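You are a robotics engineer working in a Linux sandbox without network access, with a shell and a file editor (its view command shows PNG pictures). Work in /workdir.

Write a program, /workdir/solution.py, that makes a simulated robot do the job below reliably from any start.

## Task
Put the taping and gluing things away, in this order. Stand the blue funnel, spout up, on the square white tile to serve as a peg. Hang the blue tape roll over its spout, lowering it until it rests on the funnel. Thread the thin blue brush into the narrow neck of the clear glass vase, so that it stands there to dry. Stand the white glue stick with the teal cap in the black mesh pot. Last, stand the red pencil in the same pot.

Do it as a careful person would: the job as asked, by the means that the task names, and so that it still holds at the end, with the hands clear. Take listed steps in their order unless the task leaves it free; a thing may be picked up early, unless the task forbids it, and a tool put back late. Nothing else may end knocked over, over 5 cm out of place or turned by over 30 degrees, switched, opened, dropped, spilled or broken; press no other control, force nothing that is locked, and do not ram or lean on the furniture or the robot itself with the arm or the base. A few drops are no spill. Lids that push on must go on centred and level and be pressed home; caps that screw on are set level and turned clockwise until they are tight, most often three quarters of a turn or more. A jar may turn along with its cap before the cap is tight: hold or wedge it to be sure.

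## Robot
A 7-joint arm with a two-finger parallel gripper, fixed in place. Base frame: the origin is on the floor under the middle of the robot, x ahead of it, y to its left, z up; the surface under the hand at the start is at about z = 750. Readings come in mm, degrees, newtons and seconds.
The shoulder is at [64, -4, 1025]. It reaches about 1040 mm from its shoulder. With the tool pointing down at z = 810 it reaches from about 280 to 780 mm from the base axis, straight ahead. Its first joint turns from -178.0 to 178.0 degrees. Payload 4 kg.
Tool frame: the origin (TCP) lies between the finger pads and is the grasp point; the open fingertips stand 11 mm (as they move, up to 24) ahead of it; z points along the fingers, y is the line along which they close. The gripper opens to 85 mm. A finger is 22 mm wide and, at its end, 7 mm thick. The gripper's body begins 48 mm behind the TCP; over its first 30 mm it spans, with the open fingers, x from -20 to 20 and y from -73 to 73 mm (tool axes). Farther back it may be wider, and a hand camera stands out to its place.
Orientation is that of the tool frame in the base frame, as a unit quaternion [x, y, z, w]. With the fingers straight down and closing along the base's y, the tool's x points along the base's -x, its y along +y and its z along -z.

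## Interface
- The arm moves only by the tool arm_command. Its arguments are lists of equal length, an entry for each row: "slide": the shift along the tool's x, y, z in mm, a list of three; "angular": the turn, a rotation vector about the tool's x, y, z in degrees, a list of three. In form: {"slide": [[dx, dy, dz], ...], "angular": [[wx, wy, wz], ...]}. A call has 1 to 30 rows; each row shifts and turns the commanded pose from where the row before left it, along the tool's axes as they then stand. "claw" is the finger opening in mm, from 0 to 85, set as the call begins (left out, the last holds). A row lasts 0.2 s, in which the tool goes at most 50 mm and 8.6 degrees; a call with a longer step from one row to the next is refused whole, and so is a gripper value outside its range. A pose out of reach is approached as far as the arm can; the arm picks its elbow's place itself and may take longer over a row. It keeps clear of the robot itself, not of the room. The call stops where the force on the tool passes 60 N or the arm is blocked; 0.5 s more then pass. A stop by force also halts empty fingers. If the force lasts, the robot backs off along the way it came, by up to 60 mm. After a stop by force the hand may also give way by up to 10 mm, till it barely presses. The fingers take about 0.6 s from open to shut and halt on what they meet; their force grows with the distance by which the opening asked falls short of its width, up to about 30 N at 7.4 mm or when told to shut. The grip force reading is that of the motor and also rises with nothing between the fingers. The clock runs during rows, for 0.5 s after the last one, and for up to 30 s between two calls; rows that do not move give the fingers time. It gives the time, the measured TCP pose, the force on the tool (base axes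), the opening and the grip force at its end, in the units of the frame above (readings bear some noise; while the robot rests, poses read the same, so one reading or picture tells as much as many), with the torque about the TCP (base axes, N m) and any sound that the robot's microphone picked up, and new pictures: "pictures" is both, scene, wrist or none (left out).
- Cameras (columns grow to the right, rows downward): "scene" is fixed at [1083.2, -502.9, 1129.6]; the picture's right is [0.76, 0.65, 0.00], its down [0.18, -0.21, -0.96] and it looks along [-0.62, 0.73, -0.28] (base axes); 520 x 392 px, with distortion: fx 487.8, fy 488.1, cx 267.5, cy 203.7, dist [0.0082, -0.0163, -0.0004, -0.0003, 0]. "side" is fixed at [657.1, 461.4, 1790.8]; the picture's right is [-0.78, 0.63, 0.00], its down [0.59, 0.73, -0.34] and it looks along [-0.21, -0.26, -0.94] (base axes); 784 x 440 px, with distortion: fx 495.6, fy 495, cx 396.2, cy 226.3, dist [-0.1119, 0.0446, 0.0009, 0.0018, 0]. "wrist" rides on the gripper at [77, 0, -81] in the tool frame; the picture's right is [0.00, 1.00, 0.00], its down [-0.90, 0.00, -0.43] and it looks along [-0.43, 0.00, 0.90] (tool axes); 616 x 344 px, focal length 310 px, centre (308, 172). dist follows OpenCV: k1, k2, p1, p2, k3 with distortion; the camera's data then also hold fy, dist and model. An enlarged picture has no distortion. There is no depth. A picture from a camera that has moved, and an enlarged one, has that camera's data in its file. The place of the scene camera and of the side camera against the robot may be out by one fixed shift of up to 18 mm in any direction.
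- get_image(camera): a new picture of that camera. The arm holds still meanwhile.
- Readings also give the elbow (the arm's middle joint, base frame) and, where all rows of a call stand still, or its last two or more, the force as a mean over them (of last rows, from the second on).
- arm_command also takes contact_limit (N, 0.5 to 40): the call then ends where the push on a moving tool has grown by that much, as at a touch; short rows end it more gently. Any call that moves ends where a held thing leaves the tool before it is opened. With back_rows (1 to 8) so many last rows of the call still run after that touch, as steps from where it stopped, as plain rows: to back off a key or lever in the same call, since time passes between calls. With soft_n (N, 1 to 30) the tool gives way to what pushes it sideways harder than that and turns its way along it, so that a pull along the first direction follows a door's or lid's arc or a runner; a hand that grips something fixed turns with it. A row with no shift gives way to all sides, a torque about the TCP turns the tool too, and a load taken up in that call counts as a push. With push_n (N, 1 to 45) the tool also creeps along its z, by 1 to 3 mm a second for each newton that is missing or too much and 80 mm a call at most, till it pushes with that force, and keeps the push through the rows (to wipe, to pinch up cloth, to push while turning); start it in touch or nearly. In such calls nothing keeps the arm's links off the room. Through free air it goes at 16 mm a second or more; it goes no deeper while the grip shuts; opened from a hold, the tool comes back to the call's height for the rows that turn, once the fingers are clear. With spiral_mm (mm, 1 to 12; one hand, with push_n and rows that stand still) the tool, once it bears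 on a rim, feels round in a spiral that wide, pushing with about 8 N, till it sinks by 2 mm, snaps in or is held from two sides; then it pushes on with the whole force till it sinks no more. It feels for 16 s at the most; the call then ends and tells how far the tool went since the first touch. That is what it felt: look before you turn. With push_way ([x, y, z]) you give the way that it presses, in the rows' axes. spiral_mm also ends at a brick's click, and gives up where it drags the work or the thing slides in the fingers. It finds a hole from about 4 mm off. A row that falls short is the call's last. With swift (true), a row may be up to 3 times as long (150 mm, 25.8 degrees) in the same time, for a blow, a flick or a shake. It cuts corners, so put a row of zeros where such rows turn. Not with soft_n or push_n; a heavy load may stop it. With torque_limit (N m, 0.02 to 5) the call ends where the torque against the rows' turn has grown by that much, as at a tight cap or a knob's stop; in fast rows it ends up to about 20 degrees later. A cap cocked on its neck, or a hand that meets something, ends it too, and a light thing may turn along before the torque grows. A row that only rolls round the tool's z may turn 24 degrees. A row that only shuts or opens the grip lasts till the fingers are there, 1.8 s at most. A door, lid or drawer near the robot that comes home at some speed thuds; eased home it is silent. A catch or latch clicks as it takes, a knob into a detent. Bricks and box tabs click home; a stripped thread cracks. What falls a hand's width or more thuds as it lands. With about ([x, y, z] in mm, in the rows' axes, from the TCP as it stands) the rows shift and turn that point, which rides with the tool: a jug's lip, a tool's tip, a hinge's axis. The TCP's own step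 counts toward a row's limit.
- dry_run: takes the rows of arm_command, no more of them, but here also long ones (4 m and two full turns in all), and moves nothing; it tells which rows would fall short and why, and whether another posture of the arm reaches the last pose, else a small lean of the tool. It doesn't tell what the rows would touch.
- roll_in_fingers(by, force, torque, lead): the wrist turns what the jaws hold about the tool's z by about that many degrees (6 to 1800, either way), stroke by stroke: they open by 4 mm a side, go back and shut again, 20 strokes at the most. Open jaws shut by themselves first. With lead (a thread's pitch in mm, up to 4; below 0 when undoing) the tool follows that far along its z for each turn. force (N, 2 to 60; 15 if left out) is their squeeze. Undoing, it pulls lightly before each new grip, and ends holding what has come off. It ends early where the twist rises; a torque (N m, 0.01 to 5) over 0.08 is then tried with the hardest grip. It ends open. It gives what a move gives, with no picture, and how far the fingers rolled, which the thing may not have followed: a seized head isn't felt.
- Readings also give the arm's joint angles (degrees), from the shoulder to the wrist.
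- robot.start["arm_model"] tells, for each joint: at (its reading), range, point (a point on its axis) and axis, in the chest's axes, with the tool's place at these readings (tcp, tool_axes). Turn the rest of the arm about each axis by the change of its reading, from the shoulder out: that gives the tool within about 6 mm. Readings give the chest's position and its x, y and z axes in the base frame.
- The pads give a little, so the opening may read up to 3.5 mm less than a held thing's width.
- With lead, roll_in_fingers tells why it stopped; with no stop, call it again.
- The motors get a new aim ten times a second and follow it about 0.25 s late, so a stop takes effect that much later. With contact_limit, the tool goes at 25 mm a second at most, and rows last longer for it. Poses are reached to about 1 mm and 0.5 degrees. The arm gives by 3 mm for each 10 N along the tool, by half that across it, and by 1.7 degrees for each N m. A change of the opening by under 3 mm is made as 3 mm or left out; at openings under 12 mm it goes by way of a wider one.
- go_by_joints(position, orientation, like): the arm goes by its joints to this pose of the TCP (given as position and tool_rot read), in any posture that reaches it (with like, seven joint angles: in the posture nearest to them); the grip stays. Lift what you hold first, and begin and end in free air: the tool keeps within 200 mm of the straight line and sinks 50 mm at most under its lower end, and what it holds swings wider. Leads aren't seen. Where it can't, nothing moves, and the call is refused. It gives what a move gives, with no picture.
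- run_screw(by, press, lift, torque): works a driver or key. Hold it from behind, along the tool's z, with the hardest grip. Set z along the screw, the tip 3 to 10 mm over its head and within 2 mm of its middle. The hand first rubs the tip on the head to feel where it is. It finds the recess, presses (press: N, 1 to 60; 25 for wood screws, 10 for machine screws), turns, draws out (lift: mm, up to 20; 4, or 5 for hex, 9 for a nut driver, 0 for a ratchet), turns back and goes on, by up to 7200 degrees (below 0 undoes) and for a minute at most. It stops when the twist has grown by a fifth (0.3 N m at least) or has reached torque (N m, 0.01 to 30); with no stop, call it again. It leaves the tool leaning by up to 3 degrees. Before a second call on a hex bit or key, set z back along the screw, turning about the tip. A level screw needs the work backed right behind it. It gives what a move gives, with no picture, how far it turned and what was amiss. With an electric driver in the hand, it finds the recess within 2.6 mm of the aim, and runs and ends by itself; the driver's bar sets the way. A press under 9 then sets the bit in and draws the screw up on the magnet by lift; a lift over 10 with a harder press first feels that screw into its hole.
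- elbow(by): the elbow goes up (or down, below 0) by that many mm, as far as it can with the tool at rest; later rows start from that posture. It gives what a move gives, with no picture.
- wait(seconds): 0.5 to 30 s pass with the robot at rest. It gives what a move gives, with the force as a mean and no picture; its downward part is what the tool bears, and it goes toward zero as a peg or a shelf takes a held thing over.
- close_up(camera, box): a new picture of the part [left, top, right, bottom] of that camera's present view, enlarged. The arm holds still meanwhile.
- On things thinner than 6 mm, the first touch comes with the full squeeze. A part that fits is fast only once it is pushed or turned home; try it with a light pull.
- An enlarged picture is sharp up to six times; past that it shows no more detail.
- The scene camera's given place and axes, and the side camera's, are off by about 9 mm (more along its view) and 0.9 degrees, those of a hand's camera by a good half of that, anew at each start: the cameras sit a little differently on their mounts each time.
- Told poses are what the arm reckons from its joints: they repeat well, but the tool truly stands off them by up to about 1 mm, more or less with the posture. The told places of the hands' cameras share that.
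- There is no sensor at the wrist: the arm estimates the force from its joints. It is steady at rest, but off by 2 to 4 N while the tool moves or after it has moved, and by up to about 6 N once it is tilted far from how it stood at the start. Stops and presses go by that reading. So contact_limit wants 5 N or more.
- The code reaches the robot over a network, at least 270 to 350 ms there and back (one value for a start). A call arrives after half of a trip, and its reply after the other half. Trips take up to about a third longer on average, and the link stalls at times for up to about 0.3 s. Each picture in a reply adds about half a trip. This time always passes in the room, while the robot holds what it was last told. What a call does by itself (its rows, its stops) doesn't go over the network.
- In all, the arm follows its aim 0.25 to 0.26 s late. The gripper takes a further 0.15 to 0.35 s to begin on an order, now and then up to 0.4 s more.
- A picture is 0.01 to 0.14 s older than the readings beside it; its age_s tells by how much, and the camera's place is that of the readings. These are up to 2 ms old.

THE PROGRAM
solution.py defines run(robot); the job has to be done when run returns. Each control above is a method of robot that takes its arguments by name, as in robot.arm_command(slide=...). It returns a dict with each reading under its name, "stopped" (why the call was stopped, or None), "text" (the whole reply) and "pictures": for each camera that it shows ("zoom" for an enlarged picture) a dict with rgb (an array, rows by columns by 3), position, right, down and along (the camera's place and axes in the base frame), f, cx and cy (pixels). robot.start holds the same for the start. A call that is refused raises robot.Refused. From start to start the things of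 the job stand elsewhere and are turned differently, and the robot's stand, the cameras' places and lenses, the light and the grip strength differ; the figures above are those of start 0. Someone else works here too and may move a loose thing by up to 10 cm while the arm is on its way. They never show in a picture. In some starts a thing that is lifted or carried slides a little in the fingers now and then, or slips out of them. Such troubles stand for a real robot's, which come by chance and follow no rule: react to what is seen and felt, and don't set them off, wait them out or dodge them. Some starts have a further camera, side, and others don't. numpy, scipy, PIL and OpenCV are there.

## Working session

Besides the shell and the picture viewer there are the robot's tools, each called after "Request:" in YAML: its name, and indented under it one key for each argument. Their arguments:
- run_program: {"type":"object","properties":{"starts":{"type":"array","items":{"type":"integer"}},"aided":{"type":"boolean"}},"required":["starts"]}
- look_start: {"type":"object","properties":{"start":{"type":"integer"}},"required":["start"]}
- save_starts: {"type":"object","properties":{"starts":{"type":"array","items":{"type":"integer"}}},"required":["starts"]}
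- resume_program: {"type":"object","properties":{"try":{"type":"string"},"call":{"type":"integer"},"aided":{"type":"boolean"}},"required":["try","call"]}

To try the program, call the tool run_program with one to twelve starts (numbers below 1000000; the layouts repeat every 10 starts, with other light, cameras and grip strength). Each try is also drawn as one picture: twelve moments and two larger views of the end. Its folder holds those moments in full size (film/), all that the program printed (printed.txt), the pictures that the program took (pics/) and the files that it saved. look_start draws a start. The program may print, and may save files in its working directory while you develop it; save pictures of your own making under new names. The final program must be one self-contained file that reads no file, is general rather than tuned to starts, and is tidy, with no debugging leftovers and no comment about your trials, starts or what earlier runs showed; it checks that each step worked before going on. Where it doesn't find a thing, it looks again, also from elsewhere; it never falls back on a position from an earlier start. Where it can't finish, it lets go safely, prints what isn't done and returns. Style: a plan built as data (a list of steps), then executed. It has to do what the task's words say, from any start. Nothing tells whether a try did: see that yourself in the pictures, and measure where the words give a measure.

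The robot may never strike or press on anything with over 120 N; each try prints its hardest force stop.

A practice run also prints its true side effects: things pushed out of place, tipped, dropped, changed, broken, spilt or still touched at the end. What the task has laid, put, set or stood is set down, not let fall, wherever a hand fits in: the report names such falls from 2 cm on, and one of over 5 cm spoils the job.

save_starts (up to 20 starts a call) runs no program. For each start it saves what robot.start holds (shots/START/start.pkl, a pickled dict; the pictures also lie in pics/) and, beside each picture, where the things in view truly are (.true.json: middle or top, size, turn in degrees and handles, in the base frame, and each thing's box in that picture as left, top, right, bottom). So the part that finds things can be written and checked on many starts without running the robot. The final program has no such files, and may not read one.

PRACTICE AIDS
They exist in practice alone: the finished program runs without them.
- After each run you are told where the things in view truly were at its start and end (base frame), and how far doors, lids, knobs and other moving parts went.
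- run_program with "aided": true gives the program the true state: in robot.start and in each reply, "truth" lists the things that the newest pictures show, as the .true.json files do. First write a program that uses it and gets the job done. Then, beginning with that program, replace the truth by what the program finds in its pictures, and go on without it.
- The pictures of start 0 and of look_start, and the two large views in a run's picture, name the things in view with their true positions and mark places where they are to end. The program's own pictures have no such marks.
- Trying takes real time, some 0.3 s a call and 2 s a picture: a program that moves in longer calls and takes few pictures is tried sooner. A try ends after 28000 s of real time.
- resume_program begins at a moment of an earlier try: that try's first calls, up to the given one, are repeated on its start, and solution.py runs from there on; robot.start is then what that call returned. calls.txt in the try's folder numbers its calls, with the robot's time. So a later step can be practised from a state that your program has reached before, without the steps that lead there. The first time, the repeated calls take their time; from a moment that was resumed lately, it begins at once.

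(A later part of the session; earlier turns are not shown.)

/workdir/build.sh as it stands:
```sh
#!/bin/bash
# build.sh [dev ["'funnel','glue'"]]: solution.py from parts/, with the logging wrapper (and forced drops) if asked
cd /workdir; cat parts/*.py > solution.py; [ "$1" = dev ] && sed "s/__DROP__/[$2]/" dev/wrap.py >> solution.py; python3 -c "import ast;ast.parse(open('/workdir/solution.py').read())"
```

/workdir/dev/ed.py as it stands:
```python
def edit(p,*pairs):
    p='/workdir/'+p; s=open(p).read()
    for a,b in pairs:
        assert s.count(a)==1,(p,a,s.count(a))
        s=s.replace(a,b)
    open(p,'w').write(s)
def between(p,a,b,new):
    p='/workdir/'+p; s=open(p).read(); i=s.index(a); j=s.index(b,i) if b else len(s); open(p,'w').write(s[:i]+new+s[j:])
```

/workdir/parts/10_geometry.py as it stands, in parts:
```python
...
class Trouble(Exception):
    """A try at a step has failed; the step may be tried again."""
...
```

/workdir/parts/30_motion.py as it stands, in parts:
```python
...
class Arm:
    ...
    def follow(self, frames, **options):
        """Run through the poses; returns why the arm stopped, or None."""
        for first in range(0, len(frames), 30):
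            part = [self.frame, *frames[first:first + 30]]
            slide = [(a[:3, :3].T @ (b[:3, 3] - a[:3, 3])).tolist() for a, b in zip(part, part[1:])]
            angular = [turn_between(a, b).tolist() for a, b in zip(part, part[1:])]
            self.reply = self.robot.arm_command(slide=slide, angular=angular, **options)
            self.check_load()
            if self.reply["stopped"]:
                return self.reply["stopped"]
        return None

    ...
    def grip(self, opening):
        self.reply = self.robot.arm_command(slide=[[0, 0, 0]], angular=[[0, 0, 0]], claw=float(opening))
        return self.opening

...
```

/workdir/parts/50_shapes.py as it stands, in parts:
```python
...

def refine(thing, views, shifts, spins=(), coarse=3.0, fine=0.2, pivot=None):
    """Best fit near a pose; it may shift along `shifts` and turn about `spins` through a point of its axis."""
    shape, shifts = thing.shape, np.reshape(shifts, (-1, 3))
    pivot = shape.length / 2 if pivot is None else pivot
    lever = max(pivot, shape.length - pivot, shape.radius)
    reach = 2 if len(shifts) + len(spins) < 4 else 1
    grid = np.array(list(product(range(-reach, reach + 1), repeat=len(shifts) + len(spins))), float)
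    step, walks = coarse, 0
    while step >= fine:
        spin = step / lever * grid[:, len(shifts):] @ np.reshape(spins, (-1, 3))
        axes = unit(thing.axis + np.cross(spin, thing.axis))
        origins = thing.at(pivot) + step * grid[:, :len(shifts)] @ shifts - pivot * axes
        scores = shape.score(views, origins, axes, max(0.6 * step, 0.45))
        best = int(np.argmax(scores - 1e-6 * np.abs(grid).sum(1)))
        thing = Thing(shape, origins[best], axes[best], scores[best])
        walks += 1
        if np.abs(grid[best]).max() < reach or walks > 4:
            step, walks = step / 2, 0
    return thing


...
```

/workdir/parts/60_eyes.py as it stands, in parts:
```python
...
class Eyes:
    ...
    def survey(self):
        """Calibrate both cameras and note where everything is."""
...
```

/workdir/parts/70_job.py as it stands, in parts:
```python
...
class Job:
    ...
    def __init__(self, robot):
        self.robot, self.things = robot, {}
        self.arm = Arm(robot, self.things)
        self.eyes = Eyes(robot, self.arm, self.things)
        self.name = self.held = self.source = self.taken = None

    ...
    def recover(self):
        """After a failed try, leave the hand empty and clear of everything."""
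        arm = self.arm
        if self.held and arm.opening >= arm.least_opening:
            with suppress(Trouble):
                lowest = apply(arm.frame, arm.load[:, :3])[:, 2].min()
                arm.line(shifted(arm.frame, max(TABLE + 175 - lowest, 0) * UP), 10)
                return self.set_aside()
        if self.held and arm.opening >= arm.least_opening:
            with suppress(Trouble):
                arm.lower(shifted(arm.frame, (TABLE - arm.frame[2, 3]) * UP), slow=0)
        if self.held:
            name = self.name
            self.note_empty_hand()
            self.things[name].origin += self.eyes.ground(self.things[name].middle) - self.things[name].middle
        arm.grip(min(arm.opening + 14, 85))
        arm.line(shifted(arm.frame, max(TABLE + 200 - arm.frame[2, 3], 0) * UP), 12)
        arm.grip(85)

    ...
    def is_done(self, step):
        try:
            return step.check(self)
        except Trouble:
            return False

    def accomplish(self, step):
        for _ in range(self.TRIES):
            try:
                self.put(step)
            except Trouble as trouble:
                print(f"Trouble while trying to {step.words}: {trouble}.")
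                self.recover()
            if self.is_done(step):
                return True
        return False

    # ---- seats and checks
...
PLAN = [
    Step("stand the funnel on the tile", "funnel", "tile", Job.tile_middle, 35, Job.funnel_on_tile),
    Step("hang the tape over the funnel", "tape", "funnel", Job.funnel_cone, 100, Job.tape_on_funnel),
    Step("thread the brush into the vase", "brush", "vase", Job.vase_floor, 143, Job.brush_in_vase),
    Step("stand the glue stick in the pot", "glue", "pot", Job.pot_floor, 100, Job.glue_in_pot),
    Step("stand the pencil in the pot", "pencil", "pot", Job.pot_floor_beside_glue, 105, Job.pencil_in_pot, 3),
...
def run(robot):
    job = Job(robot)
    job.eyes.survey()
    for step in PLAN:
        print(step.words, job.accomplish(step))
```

```bash
cd /workdir && cat parts/60_eyes.py parts/65_grasps.py dev/wrap.py
```

```text
# ---------------------------------------------------------------- looking

RODS = ("brush", "pencil")
# Survey views: bearing from the shoulder, distance, the camera's side against that bearing, pitch.
SURVEY = [(60, 620, -115, 10), (65, 560, 0, 25), (25, 560, 0, 25), (-15, 560, 0, 25),
          (-10, 620, 115, 10), (25, 620, 115, 10)]
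WIDER_SURVEY = [(45, 760, 0, 38), (5, 760, 0, 38), (-45, 600, 0, 25), (0, 420, 0, 15), (50, 420, 0, 15),
                (95, 600, 0, 25)]


class Eyes:
    """Finds the things with the hand camera and keeps their places up to date."""

    def __init__(self, robot, arm, things):
        self.robot, self.arm, self.things = robot, arm, things
        self.hand_error, self.scene_error, self.tile, self.homes = np.eye(4), np.eye(4), None, {}
        self.scene = View(robot.start["pictures"]["scene"])
        self.lens = np.linalg.inv(arm.frame) @ View(robot.start["pictures"]["wrist"]).told
        self.base = np.array([*arm.model.shoulder[:2], TABLE])

    def snap(self):
        view = View(self.robot.get_image(camera="wrist")["pictures"]["wrist"], self.arm.frame, self.arm.opening)
        view.correct(self.hand_error)
        return view

    def scene_snap(self, points, border):
        """An enlarged picture from the scene camera that holds the points, with a border in mm."""
        pixels = self.scene.project(points)
        pad = border * self.scene.f / np.linalg.norm(points[0] - self.scene.position)
        size = np.array(self.scene.free.shape[::-1])
        low = np.clip(pixels.min(0) - pad, 0, size - 40)
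        high = np.clip(pixels.max(0) + pad, low + 40, size)
        reply = self.robot.close_up(camera="scene", box=[int(x) for x in (*low, *high)])
        view = View(reply["pictures"]["zoom"])
        view.correct(self.scene_error)
        return view

    def aim(self, point, distance, rotation, toward=(0, 0)):
        """Tool pose that has the point at that distance from the camera, in the picture's direction `toward`."""
        return pose(point - rotation @ apply(self.lens, distance * unit([*toward, 1])), rotation)

    def sweep(self, stations):
        views = []
        for bearing, distance, side, pitch in stations:
            frame = self.aim(self.base + distance * heading(bearing), 430, pointing(bearing + side, pitch))
            try:
                self.arm.travel(self.arm.choose([[frame]], self.arm.opening))
            except Trouble:
                continue
            views.append(self.snap())
        return views

    def look_at(self, point, distance=260.0, slant=15.0):
        """A view of a point from about `slant` degrees off the vertical."""
        beside_load = -0.45 if len(self.arm.load) and self.arm.load[:, 1].mean() > 0 else 0.45
        toward = (0, -0.1) if self.arm.opening > 60 else (beside_load, -0.2)
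        frames = np.array([self.aim(point, distance, pointing(*angles), toward) for angles in
                           product(range(0, 360, 20), (-10, 5, 20, 35, 50, 65), (-20, 0, 20))])
        slants = angle_between(apply(frames, self.lens[:3, 3]) - point, UP)
        self.arm.travel(self.arm.choose(frames[:, None], self.arm.opening, extra=0.04 * (slants - slant) ** 2))
        return self.snap()

    def ground(self, places):
        """The places, set on the table or on the tile."""
        places = np.array(places, float)
        places[..., 2] = TABLE + (Tile.THICKNESS * (self.tile.margin(places) > -5) if self.tile else 0)
        return places

    def search(self, name, views, places):
        """The best fit of a thing on the places, or None if it isn't a good one."""
        shape, places = SHAPES[name], self.ground(places)
        fits = [find_standing(shape, views, places)] if name not in RODS else []
        if not fits or fits[0].score < shape.enough + 0.12:
            fits += [find_lying(views, places, *rest) for rest in RESTS.get(name, ())]
        best = max(fits, key=lambda t: t.score - t.shape.enough)
        return best if best.score > best.shape.enough else None

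    def work_area(self):
        places = patch(self.base, 920, 3.0)
        bearing = azimuth(places - self.base)
        return places[(np.linalg.norm(places - self.base, axis=1) > 200) & (bearing > -70) & (bearing < 120)]

    def survey(self):
        """Calibrate both cameras and note where everything is."""
        views = self.sweep(SURVEY)
        self.hand_error = calibrate_hand_camera(views)
        for view in views:
            view.correct(self.hand_error)
        for stations in ([], WIDER_SURVEY):
            views += self.sweep(stations)
            tile = find_tile(views, self.base + [350, 200, 0], 650)
            self.tile = tile if tile.score > Tile.ENOUGH else None
            for name in SHAPES.keys() - self.things.keys():
                thing = self.search(name, views, self.work_area())
                if thing:
                    self.things[name] = thing
            if self.tile and len(self.things) == len(SHAPES):
                break
        for name, thing in list(self.things.items()):
            if thing.score < thing.shape.enough + 0.1:
                with suppress(Trouble):
                    self.locate(name)
        self.homes = {name: self.ground(thing.middle) for name, thing in self.things.items()}
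        self.calibrate_scene()

    def seen_shift(self, thing, view, reach):
        """The thing as a view shows it, if it may be shifted across the line of sight."""
        sight = unit(thing.middle - view.position)
        across = np.array([unit(np.cross(sight, UP)), np.cross(sight, unit(np.cross(sight, UP)))])
        origins = thing.origin + patch(np.zeros(3), reach, 1.5)[:, :2] @ across
        best = origins[np.argmax(thing.shape.score([view], origins, thing.axis, 1.0))]
        return refine(Thing(thing.shape, best, thing.axis), [view], across, coarse=0.8)

    def calibrate_scene(self):
        """Correct the scene camera's pose by the things that the hand camera has located."""
        points, rays = [], []
        for thing in self.things.values():
            if self.scene.sees(thing.middle):
                view = self.scene_snap(np.array([thing.origin, thing.at(thing.shape.length)]),
                                       thing.shape.radius + 50)
                seen = self.seen_shift(thing, view, 55)
                if seen.score > 0.8 * thing.shape.enough:
                    points.append(thing.middle)
                    rays.append(unit(view.rays(view.project(seen.middle))))

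        def misses(x):
            local = apply(np.linalg.inv(self.scene.told @ small_pose(x)), np.reshape(points, (-1, 3)))
            return np.append(np.cross(local, np.reshape(rays, (-1, 3))), x / [20, 20, 20, 1, 1, 1])

        x = np.zeros(6)
        for scale in (20.0, 5.0, 1.5):
            x = least_squares(misses, x, loss="cauchy", f_scale=scale).x
        self.scene_error = small_pose(x)
        self.scene.correct(self.scene_error)

    def spot(self, name, view, radius=150):
        """Update a thing's place from a view of where it last was; None if it isn't thereabouts."""
        thing = self.search(name, [view], patch(self.things[name].middle, radius, 3.0))
        if thing:
            self.things[name] = thing
        return thing

    def locate(self, name):
        """Look closely at a thing, and search for it if it isn't where it last was."""
        for stations in ([], SURVEY, WIDER_SURVEY):
            thing = self.search(name, self.sweep(stations), self.work_area()) if stations else self.things.get(name)
            if not thing:
                continue
            self.things[name] = thing
            for distance, slant in ((270, 15), (430, 20), (280, 25)):
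                last = self.things[name].middle
                thing = self.spot(name, self.look_at(last, distance, slant), 150 if distance < 300 else 330)
                if thing and distance < 300 and np.linalg.norm(thing.middle - last) < 40:
                    return thing
        raise Trouble(f"the {name} can't be found")

    def locate_tile(self):
        """Look at the tile, and search for it if it isn't where it last was."""
        if self.tile:
            tile = find_tile([self.look_at(self.tile.centre, 400, 5)], self.tile.centre, 130)
        if not self.tile or tile.score < Tile.ENOUGH:
            tile = find_tile(self.sweep(SURVEY + WIDER_SURVEY), self.base + [350, 200, 0], 650)
        if tile.score < Tile.ENOUGH:
            raise Trouble("the tile can't be found")
        self.tile = tile
        return tile

    def still_there(self, name):
        """Whether the scene camera shows a standing thing at its known place, rather than anywhere near it."""
        thing = self.things[name]
        if not self.scene.sees(thing.middle):
            return False
        view = self.scene_snap(np.array([thing.origin, thing.at(thing.shape.length)]), thing.shape.radius + 60)
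        seen = self.seen_shift(thing, view, 60)
        return seen.score > 0.6 * thing.shape.enough and np.linalg.norm(seen.origin - thing.origin) < 5


# ---------------------------------------------------------------- grasps
# Each function lists ways to take a thing as (kind, tool pose, cost). Grasps of one
# kind hold the thing alike, so they leave the same choices for setting it down.

def top_grasps(thing, height):
    """From above, with the TCP on an upright thing's axis."""
    return [(pitch, pose(thing.at(height), pointing(yaw, pitch)), 0.25 * abs(pitch))
            for pitch in (-15, 0, 12, 24, 34) for yaw in range(0, 360, 15)]


def wall_grasps(thing):
    """By the top of a ring's wall, the hand leaning along the wall so that a peg can pass beside it."""
    grasps, tilt = [], Rotation.align_vectors(thing.axis, UP)[0].as_matrix()
    for side, yaw in product((-90, 90), range(0, 360, 12)):
        rotation, spoke = tilt @ pointing(yaw, 40), tilt @ heading(yaw + side)
        corner = thing.at(thing.shape.length - 9.5) + 46.5 * spoke
        grasps.append((side, pose(corner - rotation @ [-11, 0, finger_reach(18)], rotation), -40 * spoke[2]))
    return grasps


def lying_grasps(thing, bare, radius):
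    """Across a lying thing, fingertips on the ground, leaving its first `bare` mm free."""
    grasps, level = [], heading(azimuth(thing.axis))
    across, start, ground = np.cross(UP, level), thing.at(bare), thing.at(thing.shape.length)[2] - radius
    tips = np.array(list(product((-11, 11), (-radius - 7, radius + 7), [finger_reach(2 * radius)])))
    for side, lean, roll in product((0, 180), (-12, -6, 0, 8, 18, 30, 42), (0, -5, 5, -9, 9, -13, 13)):
        rotation = pointing(azimuth(level) + side, lean if side else -lean, roll)
        corners = tips @ rotation.T
        height = ground - corners[:, 2].min()
        position = start - level * (corners @ level).min()
        position = position + across * (height - ground - radius) * (rotation[:, 2] @ across) / rotation[2, 2]
        cost = 0.3 * abs(lean) + 0.18 * roll ** 2 + 8 * bool(side)
        grasps.append(((side, lean), pose([*position[:2], height], rotation), cost))
    return grasps


@dataclass
class Handling:
    """How a thing is taken and let go."""
    standing: object    # gives its grasps when it stands
    lying: tuple        # when it lies: how much of it the fingers leave free, and its radius where they hold it
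    opening: float      # of the fingers on the way to it
    width: tuple        # what the opening reads when it is held
    gap: float          # by how much the fingers open to let it go
    retreat: tuple      # then the hand's moves, each as (up, back along the tool)

    def grasps(self, thing):
        return self.standing(thing) if thing.upright else lying_grasps(thing, *self.lying)


HANDLING = {
    "funnel": Handling(lambda t: top_grasps(t, 104), (88, 5.5), 48, (8, 22), 30, ((60, 0),)),
    "tape": Handling(wall_grasps, None, 42, (11, 25), 7, ((25, 0), (0, 70))),
    "brush": Handling(None, (146, 5), 26, (3, 12), 18, ((0, 60),)),
    "glue": Handling(lambda t: top_grasps(t, 101), (66, 12.5), 52, (19, 29), 8, ((45, 0),)),
    "pencil": Handling(None, (128, 4), 26, (3, 11), 34, ((0, 60), (60, 0))),
}


def load_balls(held):
    """Balls that cover a held thing, in the form of hand_balls."""
    balls = []
    across = unit(np.cross(held.axis, [0, 1, 0]))
    for radius, low, high in held.shape.solid:
        for height in np.linspace(low, high, int((high - low) / 15) + 2):
            if radius < 20:
                balls.append((*held.at(height), radius, radius))
            else:
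                balls += [(*(held.at(height) + (radius - 8) * turn(held.axis, a) @ across), 10, 10)
                          for a in range(0, 360, 30)]
    return np.array(balls)


def posed(held, foot, axis, rotation):
    """The tool pose nearest to `rotation` that has the held thing along an axis with its foot at a point."""
    righting = Rotation.align_vectors(axis, rotation @ held.axis)[0].as_matrix()
    return pose(foot - righting @ rotation @ held.origin, righting @ rotation)


def turned_ways(rotation, anchor, points):
    """For each turn of the hand about the vertical, the poses that take a point of the tool through the points."""
    return np.array([[pose(point - r @ anchor, r) for point in points]
                     for r in turn(UP, np.arange(0, 360, 10)) @ rotation])


def upright_ways(held, feet):
    return turned_ways(posed(held, feet[0], UP, np.eye(3))[:3, :3], held.origin, feet)




# ---- development wrapper
import pickle as _pk, os as _os, traceback as _tb, time as _time
np.set_printoptions(precision=1,suppress=True,linewidth=200)
_LOG=[]; _TXT=open('dbg.txt','w'); _S={'t':0,'n':0,'truth':{}, 'tag':''}
_NAMES={'funnel':'funnel','masking tape':'tape','bud vase':'vase','glue stick':'glue','pencil':'pencil','glue brush':'brush','pen pot':'pot'}
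def dbg(*a): print('[%d %.0fs]'%(_S['n'],_S['t']),*a,file=_TXT,flush=True)
def _fmt(t):
    if isinstance(t,Thing): return 'o%s ax(%.0f,tilt %.1f) s%.2f'%(t.origin,azimuth(t.axis),angle_between(t.axis,UP),t.score)
    if isinstance(t,np.ndarray) and t.shape==(4,4): return 'F%s z%s'%(t[:3,3],np.round(t[:3,2]*100))
    if isinstance(t,Way): return 'Way#%d %s q%s c%.0f'%(t.index,_fmt(t.frames[0]),np.round(t.joints),t.cost)
    if isinstance(t,(str,float,int,bool,np.bool_,Tile,type(None))) or (isinstance(t,np.ndarray) and t.size<4): return '%.1f'%t if isinstance(t,float) else str(t)
    return '.'
class _Robot:
    def __init__(s,r): s.r=r; s.start=r.start; s.Refused=r.Refused; s.note(r.start,'start')
    def note(s,rep,k):
        _S['t']=rep.get('t',_S['t'])
        for t in rep.get('truth') or []:
            n=_NAMES.get(t['name'])
            if n and 'centre' in t:
                old=_S['truth'].get(n); _S['truth'][n]=t; j=_S.get('job'); c=np.array(t['centre'],float)
                if j and j.name==n and 'position' in rep:
                    R=Rotation.from_quat(rep['tool_rot']).as_matrix(); loc=R.T@(c-rep['position'])
                    if _S.get('loc') is not None and np.linalg.norm(loc-_S['loc'])>2.5: dbg('   SLID',n,_S['loc'],'->',loc,k,'w',rep['width'])
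                    _S['loc']=loc
                elif old and np.linalg.norm(c-old['centre'])>3: dbg('   MOVED',n,old['centre'],'->',t['centre'],'tilt',t['tilt'],k,'tcp',rep.get('position'))
        if _S.get('job') and not _S['job'].name: _S['loc']=None
        if rep.get('stopped'): dbg('   STOP',k,rep['stopped'][:170],rep.get('position'),rep.get('contact_force'),rep.get('width'))
        for l in rep.get('text','').split('\n'):
            if k!='start' and (l.startswith('out of reach') or 'sound' in l or 'heard' in l): dbg('   NOTE',l[:200])
        for c,p in (rep.get('pictures') or {}).items():
            a=_S.get('arm')
            _LOG.append(dict(tag='%d %s'%(_S['n'],_S['tag']),cam=c,pic=p,frame=a.frame if a else None,w=a.opening if a else 85,truth=rep.get('truth')))
    def __getattr__(s,k):
        def call(**kw):
            _S['n']+=1
            try: rep=getattr(s.r,k)(**kw)
            except s.r.Refused as e: dbg('   REFUSED',k,str(e)[:200]); raise
            s.note(rep,k); return rep
        return call
def _trace(cls,name,after=None,top=False):
    f=getattr(cls,name)
    def g(self,*a,**k):
        if top: _S['tag']=a[0].name; dbg('==',a[0].name)
        try: r=f(self,*a,**k)
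        except Trouble as e: dbg(name,'TROUBLE',e); raise
        dbg(name,' '.join(_fmt(x) for x in a if _fmt(x)!='.'),'->',_fmt(r),after(self,a,r) if after else ''); return r
    setattr(cls,name,g)
def _true(n):
    t=_S['truth'].get(n); return 'TRUE %s yaw %s tilt %s'%(t['centre'],t['yaw'],t['tilt']) if t else ''
def _held(j,a,r):
    if not j.held: return ''
    w=j.held.moved(j.arm.frame); return 'held o%s ax%s s%.2f mid%s tilt %.1f w%.1f %s pic%d'%(j.held.origin,j.held.axis*100,j.held.score,w.middle,angle_between(w.axis,UP),j.arm.opening,_true(j.name),len(_LOG)-1)
_trace(Eyes,'search',lambda s,a,r:'%s %s pic%d'%(r.middle if r else '',_true(a[0]),len(_LOG)-1))
_trace(Eyes,'seen_shift',lambda s,a,r:'shift %s pic%d'%(r.origin-a[0].origin,len(_LOG)-1))
_trace(Eyes,'locate_tile'); _trace(Job,'plan_grasp',lambda s,a,r:'%s %s'%(_fmt(r[0]),r[1])); _trace(Job,'pick',_held); _trace(Job,'measure_hold',_held)
_trace(Job,'carry',lambda s,a,r:'%s q%s'%(_fmt(s.arm.frame),np.round(s.arm.joints)))
_trace(Eyes,'still_there'); _trace(Job,'recover'); _trace(Job,'set_aside'); _trace(Job,'has_moved'); _trace(Job,'put',top=True); _trace(Job,'is_done',lambda s,a,r:'%s %s pic%d'%(a[0].name,_true(a[0].name),len(_LOG)-1))
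_trace(Arm,'lower',lambda s,a,r:'force %s'%s.reply['contact_force']); _trace(Arm,'grip')
_trace(Eyes,'calibrate_scene',lambda s,a,r:'%s hand %s'%(s.scene_error[:3,3],s.hand_error[:3,3]))
for _n in _EXTRA if '_EXTRA' in globals() else (): _trace(Job,_n)
_fi=find_inside
def find_inside(*a,**k):
    r=_fi(*a,**k); dbg('find_inside',_fmt(r),r.middle); return r
_ji=Job.__init__
def _jinit(s,*a): _ji(s,*a); _S['job']=s
Job.__init__=_jinit
_ai=Arm.__init__
def _init(s,*a): _ai(s,*a); _S['arm']=s
Arm.__init__=_init
_ei=Eyes.__init__
def _einit(s,*a): _ei(s,*a); _S['eyes']=s
Eyes.__init__=_einit
_DROP=__DROP__
if _DROP:
    _rng=np.random.default_rng(sum(map(ord,_os.getcwd()))*7+len(_os.getcwd())); _dropped={}; _fo=Arm.follow
    def _follow(s,frames,**k):
        j=_S['job']
        if j.name in _DROP and len(s.load) and _dropped.get(j.name,0)<1 and len(frames)>2 and (_rng.random()<0.4 or 'contact_limit' in k):
            _dropped[j.name]=1; n=int(_rng.integers(1,max(2,len(frames)//(3 if 'contact_limit' in k else 1))))
            _fo(s,frames[:n],**k); load=s.load; s.load=NO_LOAD
            dbg('   INJECT drop',j.name,s.frame[:3,3]); _fo(s,frames[n:n+5],claw=s.opening+14); s.load=load; s.grip(0); s.check_load()
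            return None
        return _fo(s,frames,**k)
    Arm.follow=_follow
_run=run
def run(robot):
    t=_time.time()
    try: _run(_Robot(robot))
    except BaseException: dbg('CRASH',_tb.format_exc()); raise
    finally:
        e=_S.get('eyes')
        _LOG[0]['errors']=(e.hand_error,e.scene_error) if e else None
        _pk.dump(_LOG,open('log.pkl','wb')); dbg('real %.0f s cpu %.0f'%(_time.time()-t,_time.process_time()))
```

```bash
cd /workdir && cat > /tmp/e.py <<'EOF'
exec(open('dev/ed.py').read())
edit('parts/50_shapes.py',
("def refine(thing, views,", '''class Things(dict):
    """The things whose places are known, by name."""

    def __missing__(self, name):
        raise Trouble(f"the {name} hasn't been found")


def refine(thing, views,'''))
edit('parts/30_motion.py',
("""            self.reply = self.robot.arm_command(slide=slide, angular=angular, **options)
""","""            try:
                self.reply = self.robot.arm_command(slide=slide, angular=angular, **options)
            except self.robot.Refused as refusal:
                raise Trouble(f"a move was refused: {refusal}") from refusal
"""),
("claw=float(opening))","claw=float(min(opening, 85)))"))
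edit('parts/70_job.py',
("self.robot, self.things = robot, {}\n        self.arm = Arm","self.things = Things()\n        self.arm = Arm"),
("arm.grip(min(arm.opening + 14, 85))","arm.grip(arm.opening + 14)"),
("""                self.recover()
            if self.is_done(step):
                return True
        return False
""","""                with suppress(Trouble):
                    self.recover()
            if self.is_done(step):
                return True
        return False

    def execute(self, plan):
        \"\"\"Carry out the steps in order; returns those that aren't done.\"\"\"
        try:
            self.eyes.survey()
        except Trouble as trouble:
            print(f"Trouble while looking round: {trouble}.")
            return plan
        undone = []
        for step in plan:
            holder_ready = all(step.holder != earlier.name for earlier in undone)
            if not (holder_ready and self.accomplish(step)):
                undone.append(step)
        return undone
"""),
("""    job = Job(robot)
    job.eyes.survey()
    for step in PLAN:
        print(step.words, job.accomplish(step))
""","""    undone = Job(robot).execute(PLAN)
    for step in undone:
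        print(f"Not done: {step.words}.")
    if not undone:
        print("All steps are done.")
"""))
EOF
python3 /tmp/e.py && ./build.sh dev && tail -5 parts/70_job.py
```

```text
    undone = Job(robot).execute(PLAN)
    for step in undone:
        print(f"Not done: {step.words}.")
    if not undone:
        print("All steps are done.")
```

Request:
run_program:
  starts: [2,4,5,6,7,8]
  aided: true

```text
start 2: the program ran to its end; ended at 375 s after 189 calls; force stops 0; side effects: none; picture: runs/013_start2/film.png
truly, at the start (base frame, mm): funnel middle [365.0, 672.0, 812.0], turned 170.0 degrees; ceramic tile top [247.0, 502.0, 758.0], turned -45.0 degrees; masking tape middle [416.0, 410.0, 762.0], turned -47.0 degrees; glue brush middle [694.0, 295.0, 755.0], turned -37.0 degrees; bud vase middle [497.0, 321.0, 825.0], turned -165.0 degrees; glue stick middle [532.0, 175.0, 798.0], turned 141.0 degrees; pen pot middle [737.0, -96.0, 799.0], turned 45.0 degrees; pencil middle [752.0, 43.0, 754.0], turned 108.0 degrees
truly, at the end (base frame, mm): funnel middle [239.0, 498.0, 820.0], turned -145.0 degrees; ceramic tile top [247.0, 502.0, 758.0], turned -45.0 degrees; masking tape middle [247.0, 504.0, 804.0], turned -44.0 degrees; glue brush middle [495.0, 321.0, 874.0], turned 82.0 degrees; bud vase middle [497.0, 321.0, 825.0], turned -165.0 degrees; glue stick middle [739.0, -96.0, 802.0], turned 146.0 degrees; pen pot middle [737.0, -96.0, 799.0], turned 45.0 degrees; pencil middle [718.0, -70.0, 840.0], turned 129.0 degrees; petal tray middle [884.0, -176.0, 759.0], turned -45.0 degrees; small ball iron middle [814.0, 291.0, 763.0], turned -40.0 degrees; long lighter middle [999.0, 13.0, 760.0], turned -45.0 degrees
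truly, parts that move: lighter trigger slides from 0 (shut) to 8 (open) mm: -0 at the start, -0 to -0 on the way, -0 at the end
All steps are done.

start 4: the program ran to its end; ended at 500 s after 259 calls; force stops 0; side effects: none; picture: runs/013_start4/film.png
truly, at the start (base frame, mm): funnel middle [411.0, 521.0, 812.0], turned -109.0 degrees; ceramic tile top [247.0, 361.0, 758.0], turned -45.0 degrees; masking tape middle [322.0, 178.0, 762.0], turned 42.0 degrees; glue brush middle [725.0, 8.0, 755.0], turned 145.0 degrees; bud vase middle [602.0, 157.0, 825.0], turned 179.0 degrees; glue stick middle [363.0, 91.0, 798.0], turned 129.0 degrees; pen pot middle [530.0, -26.0, 799.0], turned -7.0 degrees; pencil middle [680.0, -77.0, 754.0], turned 171.0 degrees
truly, at the end (base frame, mm): funnel middle [250.0, 356.0, 820.0], turned -97.0 degrees; ceramic tile top [247.0, 361.0, 758.0], turned -45.0 degrees; masking tape middle [251.0, 363.0, 804.0], turned 60.0 degrees; glue brush middle [602.0, 157.0, 875.0], turned -5.0 degrees; bud vase middle [602.0, 157.0, 825.0], turned 179.0 degrees; glue stick middle [530.0, -26.0, 802.0], turned -43.0 degrees; pen pot middle [530.0, -26.0, 799.0], turned -7.0 degrees; pencil middle [499.0, -30.0, 840.0], turned -165.0 degrees; brooch plate middle [582.0, 250.0, 751.0], turned -45.0 degrees; dish of fabric glue middle [522.0, 310.0, 756.0], turned -45.0 degrees; petal pattern middle [580.0, 366.0, 751.0], its own corners [[548.0, 357.0, 751.0], [584.0, 337.0, 751.0], [608.0, 367.0, 751.0], [578.0, 396.0, 751.0]], 100% lying open; black petal pattern middle [582.0, 366.0, 750.0], its own corners [[555.0, 365.0, 750.0], [585.0, 336.0, 750.0], [610.0, 361.0, 750.0], [581.0, 397.0, 750.0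]], 100% lying open; ceramic tile middle [247.0, 361.0, 754.0], turned -45.0 degrees; silk petal middle [738.0, 301.0, 756.0], its own corners [[711.0, 307.0, 757.0], [739.0, 274.0, 757.0], [772.0, 313.0, 756.0], [736.0, 328.0, 756.0]], 100% lying open; small ball iron middle [814.0, 150.0, 763.0], turned -40.0 degrees; silk petal middle [779.0, 236.0, 759.0], its own corners [[754.0, 238.0, 757.0], [777.0, 208.0, 757.0], [804.0, 245.0, 761.0], [777.0, 259.0, 757.0]], 100% lying open
truly, parts that move: lighter trigger slides from 0 (shut) to 8 (open) mm: -0 at the start, -0 to -0 on the way, -0 at the end
Trouble while trying to stand the glue stick in the pot: it slipped out of the fingers.
Trouble while trying to stand the pencil in the pot: it slipped out of the fingers.
All steps are done.

start 5: the program ran to its end; ended at 335 s after 178 calls; force stops 0; side effects: none; picture: runs/013_start5/film.png
truly, at the start (base frame, mm): funnel middle [439.0, 495.0, 812.0], turned 115.0 degrees; ceramic tile top [247.0, 361.0, 758.0], turned -45.0 degrees; masking tape middle [332.0, 156.0, 762.0], turned -158.0 degrees; glue brush middle [590.0, 103.0, 755.0], turned 142.0 degrees; bud vase middle [472.0, 236.0, 825.0], turned -41.0 degrees; glue stick middle [489.0, 23.0, 798.0], turned 174.0 degrees; pen pot middle [723.0, -226.0, 799.0], turned -78.0 degrees; pencil middle [652.0, -143.0, 754.0], turned 64.0 degrees
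truly, at the end (base frame, mm): funnel middle [236.0, 364.0, 820.0], turned 162.0 degrees; ceramic tile top [247.0, 361.0, 758.0], turned -45.0 degrees; masking tape middle [245.0, 361.0, 804.0], turned -172.0 degrees; glue brush middle [471.0, 235.0, 875.0], turned 124.0 degrees; bud vase middle [472.0, 236.0, 825.0], turned -41.0 degrees; glue stick middle [723.0, -227.0, 802.0], turned 98.0 degrees; pen pot middle [723.0, -226.0, 799.0], turned -78.0 degrees; pencil middle [701.0, -202.0, 840.0], turned 137.0 degrees; petal tray middle [884.0, -318.0, 759.0], turned -45.0 degrees
truly, parts that move: lighter trigger slides from 0 (shut) to 8 (open) mm: -0 at the start, -0 to -0 on the way, -0 at the end
All steps are done.

start 6: the program ran to its end; ended at 399 s after 208 calls; force stops 0; side effects: none; picture: runs/013_start6/film.png
truly, at the start (base frame, mm): funnel middle [366.0, 609.0, 812.0], turned 61.0 degrees; ceramic tile top [212.0, 467.0, 758.0], turned -45.0 degrees; masking tape middle [392.0, 357.0, 762.0], turned 39.0 degrees; glue brush middle [661.0, 265.0, 755.0], turned 122.0 degrees; bud vase middle [557.0, 232.0, 825.0], turned 90.0 degrees; glue stick middle [324.0, 177.0, 798.0], turned 6.0 degrees; pen pot middle [651.0, -65.0, 799.0], turned -77.0 degrees; pencil middle [484.0, 52.0, 754.0], turned 146.0 degrees
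truly, at the end (base frame, mm): funnel middle [223.0, 471.0, 820.0], turned 26.0 degrees; ceramic tile top [212.0, 467.0, 758.0], turned -45.0 degrees; masking tape middle [214.0, 466.0, 804.0], turned 47.0 degrees; glue brush middle [557.0, 232.0, 875.0], turned -26.0 degrees; bud vase middle [557.0, 232.0, 825.0], turned 90.0 degrees; glue stick middle [651.0, -66.0, 802.0], turned -5.0 degrees; pen pot middle [651.0, -65.0, 799.0], turned -77.0 degrees; pencil middle [619.0, -59.0, 840.0], turned 161.0 degrees; petal tray middle [849.0, -212.0, 759.0], turned -45.0 degrees
truly, parts that move: lighter trigger slides from 0 (shut) to 8 (open) mm: -0 at the start, -0 to -0 on the way, -0 at the end
Trouble while trying to stand the pencil in the pot: the fingers missed the pencil.
All steps are done.

start 7: the program ran to its end; ended at 390 s after 198 calls; force stops 0; side effects: none; picture: runs/013_start7/film.png
truly, at the start (base frame, mm): funnel middle [471.0, 442.0, 812.0], turned -149.0 degrees; ceramic tile top [247.0, 361.0, 758.0], turned -45.0 degrees; masking tape middle [415.0, 69.0, 762.0], turned 153.0 degrees; glue brush middle [810.0, 27.0, 755.0], turned 160.0 degrees; bud vase middle [606.0, 96.0, 825.0], turned -131.0 degrees; glue stick middle [542.0, 40.0, 798.0], turned -111.0 degrees; pen pot middle [656.0, -104.0, 799.0], turned 178.0 degrees; pencil middle [583.0, -44.0, 754.0], turned -135.0 degrees
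truly, at the end (base frame, mm): funnel middle [248.0, 352.0, 820.0], turned -94.0 degrees; ceramic tile top [247.0, 361.0, 758.0], turned -45.0 degrees; masking tape middle [249.0, 362.0, 804.0], turned -173.0 degrees; glue brush middle [605.0, 97.0, 875.0], turned 29.0 degrees; bud vase middle [606.0, 96.0, 825.0], turned -131.0 degrees; glue stick middle [656.0, -106.0, 802.0], turned -151.0 degrees; pen pot middle [656.0, -104.0, 799.0], turned 178.0 degrees; pencil middle [628.0, -88.0, 840.0], turned 134.0 degrees
truly, parts that move: lighter trigger slides from 0 (shut) to 8 (open) mm: -0 at the start, -0 to -0 on the way, -0 at the end
All steps are done.

start 8: the program ran to its end; ended at 1137 s after 643 calls; force stops 0; side effects: none; picture: runs/013_start8/film.png
truly, at the start (base frame, mm): funnel middle [455.0, 550.0, 812.0], turned 37.0 degrees; ceramic tile top [247.0, 431.0, 758.0], turned -45.0 degrees; masking tape middle [402.0, 287.0, 762.0], turned 128.0 degrees; glue brush middle [772.0, 95.0, 755.0], turned -59.0 degrees; bud vase middle [572.0, 196.0, 825.0], turned -23.0 degrees; glue stick middle [657.0, 104.0, 798.0], turned 116.0 degrees; pen pot middle [704.0, -70.0, 799.0], turned -28.0 degrees; pencil middle [489.0, 234.0, 754.0], turned -136.0 degrees; ceramic tile middle [247.0, 431.0, 754.0], turned -45.0 degrees
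truly, at the end (base frame, mm): funnel middle [250.0, 438.0, 820.0], turned -3.0 degrees; ceramic tile top [247.0, 431.0, 758.0], turned -45.0 degrees; masking tape middle [241.0, 438.0, 804.0], turned 137.0 degrees; glue brush middle [572.0, 196.0, 875.0], turned -42.0 degrees; bud vase middle [572.0, 196.0, 825.0], turned -23.0 degrees; glue stick middle [705.0, -72.0, 802.0], turned 116.0 degrees; pen pot middle [704.0, -70.0, 799.0], turned -28.0 degrees; pencil middle [689.0, -43.0, 840.0], turned 113.0 degrees; petal tray middle [884.0, -247.0, 759.0], turned -45.0 degrees
truly, parts that move: lighter trigger slides from 0 (shut) to 8 (open) mm: -0 at the start, -0 to -0 on the way, -0 at the end
Trouble while trying to thread the brush into the vase: the brush can't be found.
Trouble while trying to thread the brush into the vase: the brush can't be found.
Trouble while trying to thread the brush into the vase: the brush can't be found.
Trouble while trying to thread the brush into the vase: the brush can't be found.
Not done: thread the brush into the vase.
```

```bash
cd /workdir && for s in 2 4 5 6 7 8; do echo "--- $s"; grep -E "SLID|MOVED|TROUBLE|REFUSED|CRASH|INJECT|left the tool|has_moved .*True|real " runs/013_start$s/dbg.txt | cut -c1-220 | head -24; done
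```

```text
--- 2
[34 89s]    MOVED funnel [365.0, 672.0, 812.0] -> [314.0, 704.0, 812.0] tilt 0 arm_command tcp [374.0, 671.5, 926.3]
[35 91s]    MOVED funnel [314.0, 704.0, 812.0] -> [306.0, 709.0, 812.0] tilt 0 go_by_joints tcp [374.4, 670.7, 925.8]
[37 93s] has_moved funnel -> True 
[189 374s] real 500 s cpu 46
--- 4
[74 153s]    SLID tape [-15.3 -46.8  26.9] -> [-18.4 -46.5  27.7] arm_command w 17.1
[80 164s]    MOVED funnel [247.0, 352.0, 820.0] -> [250.0, 357.0, 820.0] tilt 0 arm_command tcp [264.9, 407.5, 837.1]
[132 257s]    STOP arm_command stopped in row 4: the held thing left the tool; the commanded pose is now the measured one [363.5, 93.0, 912.4] [1.4, 0.0, -1.1] 0.0
[132 257s] pick TROUBLE it slipped out of the fingers
[132 257s] put TROUBLE it slipped out of the fingers
[133 258s]    MOVED glue [337.0, 142.0, 782.0] -> [334.0, 149.0, 763.0] tilt 90 arm_command tcp [363.5, 92.9, 912.2]
[199 385s]    MOVED pencil [680.0, -77.0, 754.0] -> [676.0, -81.0, 754.0] tilt 9 arm_command tcp [631.7, -69.9, 819.5]
[200 387s]    MOVED pencil [676.0, -81.0, 754.0] -> [630.0, -135.0, 754.0] tilt 72 arm_command tcp [630.4, -70.5, 781.1]
[202 390s] has_moved pencil -> True 
[219 423s]    STOP arm_command stopped in row 4: the held thing left the tool; the commanded pose is now the measured one [582.3, -125.6, 834.0] [1.9, -0.2, 0.2] 0.0
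[219 423s] pick TROUBLE it slipped out of the fingers
[219 423s] put TROUBLE it slipped out of the fingers
[252 488s]    SLID pencil [-48.5   0.4  17.6] -> [-48.3   3.1  17.8] arm_command w 39.9
[259 499s] real 638 s cpu 62
--- 5
[172 324s]    SLID pencil [-48.4   0.1  20.1] -> [-47.9  -3.3  19.8] arm_command w 41.2
[178 334s] real 458 s cpu 44
--- 6
[67 132s]    MOVED tape [392.0, 357.0, 762.0] -> [393.0, 360.0, 763.0] tilt 0 arm_command tcp [438.7, 366.0, 790.8]
[163 310s]    MOVED pencil [484.0, 52.0, 754.0] -> [528.0, 7.0, 754.0] tilt 0 arm_command tcp [441.4, 81.0, 780.5]
[166 316s] pick TROUBLE the fingers missed the pencil
[166 316s] put TROUBLE the fingers missed the pencil
[202 387s]    SLID pencil [-49.1   0.7  19. ] -> [-46.8  -2.1  18.9] arm_command w 40.8
[208 398s] real 515 s cpu 52
--- 7
[73 149s]    MOVED tape [415.0, 69.0, 762.0] -> [415.0, 72.0, 763.0] tilt 0 arm_command tcp [456.9, 48.1, 790.9]
[98 198s]    MOVED brush [810.0, 27.0, 755.0] -> [786.0, 2.0, 755.0] tilt 1 arm_command tcp [768.1, 41.7, 818.0]
[99 200s]    MOVED brush [786.0, 2.0, 755.0] -> [761.0, -29.0, 754.0] tilt 72 arm_command tcp [768.4, 41.7, 780.8]
[101 202s] has_moved brush -> True 
[192 380s]    SLID pencil [-46.4   0.8  38.3] -> [-45.4  -3.7  36.5] arm_command w 40.8
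[198 389s] real 527 s cpu 50
--- 8
[70 146s]    MOVED tape [402.0, 287.0, 762.0] -> [402.0, 291.0, 763.0] tilt 1 arm_command tcp [447.9, 295.6, 791.7]
[188 391s]    REFUSED go_by_joints it found no way there; nothing moved
[190 394s]    REFUSED go_by_joints it found no way there; nothing moved
[192 395s]    REFUSED go_by_joints it found no way there; nothing moved
[194 397s]    REFUSED go_by_joints it found no way there; nothing moved
[196 398s]    REFUSED go_by_joints it found no way there; nothing moved
[198 400s]    REFUSED go_by_joints it found no way there; nothing moved
[200 401s]    REFUSED go_by_joints it found no way there; nothing moved
[202 402s]    REFUSED go_by_joints it found no way there; nothing moved
[204 404s]    REFUSED go_by_joints it found no way there; nothing moved
[206 405s]    REFUSED go_by_joints it found no way there; nothing moved
[208 406s]    REFUSED go_by_joints it found no way there; nothing moved
[210 408s]    REFUSED go_by_joints it found no way there; nothing moved
[212 409s]    REFUSED go_by_joints it found no way there; nothing moved
[214 410s]    REFUSED go_by_joints it found no way there; nothing moved
[216 412s]    REFUSED go_by_joints it found no way there; nothing moved
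[218 413s]    REFUSED go_by_joints it found no way there; nothing moved
[220 415s]    REFUSED go_by_joints it found no way there; nothing moved
[222 416s]    REFUSED go_by_joints it found no way there; nothing moved
[224 418s]    REFUSED go_by_joints it found no way there; nothing moved
[226 419s]    REFUSED go_by_joints it found no way there; nothing moved
[227 420s] put TROUBLE the brush can't be found
[302 584s]    REFUSED go_by_joints it found no way there; nothing moved
[304 585s]    REFUSED go_by_joints it found no way there; nothing moved
```

```bash
cd /workdir && grep -n -A200 "== brush" runs/013_start8/dbg.txt | grep -v REFUSED | cut -c1-230 | head -42; python3 dev/show.py 2>&1 | tail -3; cat dev/show.py
```

```text
61:[86 174s] == brush
62-[89 181s] search vase -> o[571.4 196.  750. ] ax(0,tilt 0.0) s0.34 [571.4 196.  825. ] TRUE [572.0, 196.0, 825.0] yaw -23.0 tilt 0 pic32
63-[91 184s] search brush -> o[713.2 191.4 755. ] ax(-59,tilt 90.0) s0.73 [771.4  95.1 755. ] TRUE [772.0, 95.0, 755.0] yaw -59.0 tilt 0 pic33
64-[91 184s] plan_grasp brush vase -> . Way#16 F[792.9  56.1 846.9] z[   7.    5. -100.] q[  3.  71.   0.  21.  -2.  84. -62.] c17 True
65-[94 196s] grip 26 -> 26.4 
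66-[95 196s] search brush -> o[715.5 194.7 755. ] ax(-60,tilt 90.0) s0.57 [771.4  97.1 755. ] TRUE [772.0, 95.0, 755.0] yaw -59.0 tilt 0 pic34
67-[95 196s] has_moved brush -> False 
68-[98 205s] lower F[792.   57.6 773.4] z[   8.    4. -100.] -> 1.2 force [1.9, -0.7, 2.2]
69-[99 205s] search brush -> o[719.9 197.5 755. ] ax(-61,tilt 90.0) s0.53 [773.7  98.7 755. ] TRUE [772.0, 95.0, 755.0] yaw -59.0 tilt 0 pic35
70-[99 205s] has_moved brush -> False 
71-[100 207s] grip 0 -> 8.8 
72-[101 209s] pick brush vase -> True held o[-157.7    0.    19.5] ax[100.    0.   -0.1] s0.57 mid[769.7  96.9 814.8] tilt 90.0 w8.8 TRUE [771.0, 96.0, 815.0] yaw -60.0 tilt 0 pic35
73-[105 218s] carry vase -> None F[ 556.1  208.5 1086.5] z[ 77. -64.  -0.] q[  72.   44.   23.   99.   76.   81. -139.]
74-[106 218s] seen_shift o[571.4 196.  750. ] ax(0,tilt 0.0) s0.34 60 -> o[571.2 195.8 750.8] ax(0,tilt 0.0) s0.27 shift [-0.2 -0.2  0.8] pic36
75-[106 218s] still_there vase -> True 
76-[108 218s] measure_hold  -> True held o[-158.4    0.    22.8] ax[100.   -0.   -1.8] s0.67 mid[ 572.   195.2 1040.6] tilt 1.0 w8.8 TRUE [572.0, 196.0, 1044.0] yaw -60.0 tilt 90 pic38
77-[111 231s]    STOP arm_command stopped in row 16: the force on the tool changed by as much as was asked; the commanded pose now lies on the row's line, as far along as the tool got [556.5, 209.2, 917.8] [0.2, 0.9, -0.8] 8.8
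78-[111 231s] lower F[556.1 208.8 914.3] z[ 77. -64.  -2.] -> 3.6 force [0.2, 0.9, -0.8]
79-[112 233s] grip 26.8 -> 27.2 
80-[114 237s] grip 85 -> 84.8 
81-[114 237s] put  -> None 
82-[118 242s] search vase -> o[608.6 139.6 750. ] ax(0,tilt 0.0) s0.27 [608.6 139.6 825. ] TRUE [572.0, 196.0, 825.0] yaw -23.0 tilt 0 pic39
83-[118 242s] find_inside o[606.1 129.1 760.5] ax(67,tilt 1.8) s0.07 [607.5 132.4 873. ]
84-[118 242s] is_done  -> False brush TRUE [572.0, 196.0, 875.0] yaw -42.0 tilt 88 pic39
85:[118 242s] == brush
86-[120 245s] search vase -> o[571.4 195.4 750. ] ax(0,tilt 0.0) s0.40 [571.4 195.4 825. ] TRUE [572.0, 196.0, 825.0] yaw -23.0 tilt 0 pic40
87-[123 249s] search vase -> o[624.8 112.6 750. ] ax(0,tilt 0.0) s0.26 [624.8 112.6 825. ] TRUE [572.0, 196.0, 825.0] yaw -23.0 tilt 0 pic41
88-[125 253s] search vase -> o[571.6 196.2 750. ] ax(0,tilt 0.0) s0.32 [571.6 196.2 825. ] TRUE [572.0, 196.0, 825.0] yaw -23.0 tilt 0 pic42
89-[144 292s] search vase -> o[571.4 195.6 750. ] ax(0,tilt 0.0) s0.32 [571.4 195.6 825. ] TRUE [572.0, 196.0, 825.0] yaw -23.0 tilt 0 pic48
90-[147 301s] search vase -> o[572. 196. 750.] ax(0,tilt 0.0) s0.27 [572. 196. 825.] TRUE [572.0, 196.0, 825.0] yaw -23.0 tilt 0 pic49
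91-[149 303s] search brush -> None  TRUE [572.0, 196.0, 875.0] yaw -42.0 tilt 88 pic50
92-[151 307s] search brush -> None  TRUE [572.0, 196.0, 875.0] yaw -42.0 tilt 88 pic51
93-[153 310s] search brush -> None  TRUE [572.0, 196.0, 875.0] yaw -42.0 tilt 88 pic52
94-[171 351s] search brush -> None  TRUE [572.0, 196.0, 875.0] yaw -42.0 tilt 88 pic58
115-[227 420s] search brush -> None  TRUE [572.0, 196.0, 875.0] yaw -42.0 tilt 88 pic63
116-[227 420s] put TROUBLE the brush can't be found
117-[228 423s] grip 98.8 -> 84.8 
118-[230 426s] grip 85 -> 84.8 
119-[230 426s] recover  -> None 
120-[233 432s] search vase -> o[627.2 157.2 750. ] ax(0,tilt 0.0) s0.28 [627.2 157.2 825. ] TRUE [572.0, 196.0, 825.0] yaw -23.0 tilt 0 pic64
121-[233 432s] find_inside o[617.2 159.7 760.7] ax(-52,tilt 3.6) s0.07 [621.5 154.2 873. ]
122-[233 432s] is_done  -> False brush TRUE [572.0, 196.0, 875.0] yaw -42.0 tilt 88 pic64
    L=pickle.load(open(sys.argv[1],'rb')); idx=eval(sys.argv[2])
                       ~~~~~~~~^^^
IndexError: list index out of range
import pickle,sys,cv2,numpy as np
def mont(ims,cols,out,scale=1):
    h=max(x.shape[0] for x in ims);w=max(x.shape[1] for x in ims)
    ims=[np.pad(x,((0,h-x.shape[0]),(0,w-x.shape[1]),(0,0))) for x in ims]
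    ims+=[np.zeros_like(ims[0])]*(-len(ims)%cols)
    m=np.vstack([np.hstack(ims[k:k+cols]) for k in range(0,len(ims),cols)])
    if scale!=1: m=cv2.resize(m,None,fx=scale,fy=scale,interpolation=cv2.INTER_AREA if scale<1 else cv2.INTER_CUBIC)
    cv2.imwrite(out,m,[cv2.IMWRITE_JPEG_QUALITY,92])
def lab(rgb,t):
    im=np.ascontiguousarray(rgb[:,:,::-1]).copy(); cv2.putText(im,str(t),(5,18),0,0.55,(0,255,255),1); return im
if __name__=='__main__':
    L=pickle.load(open(sys.argv[1],'rb')); idx=eval(sys.argv[2])
    mont([lab(L[i]['pic']['rgb'],f"{i} {L[i]['tag']}") for i in idx if i<len(L)],int(sys.argv[3]),'v/m.jpg',float(sys.argv[4]) if len(sys.argv)>4 else 1)
```

```bash
cd /workdir && python3 dev/show.py runs/013_start8/log.pkl "[32,39,40,41]" 2
```

```text
(no output)
```

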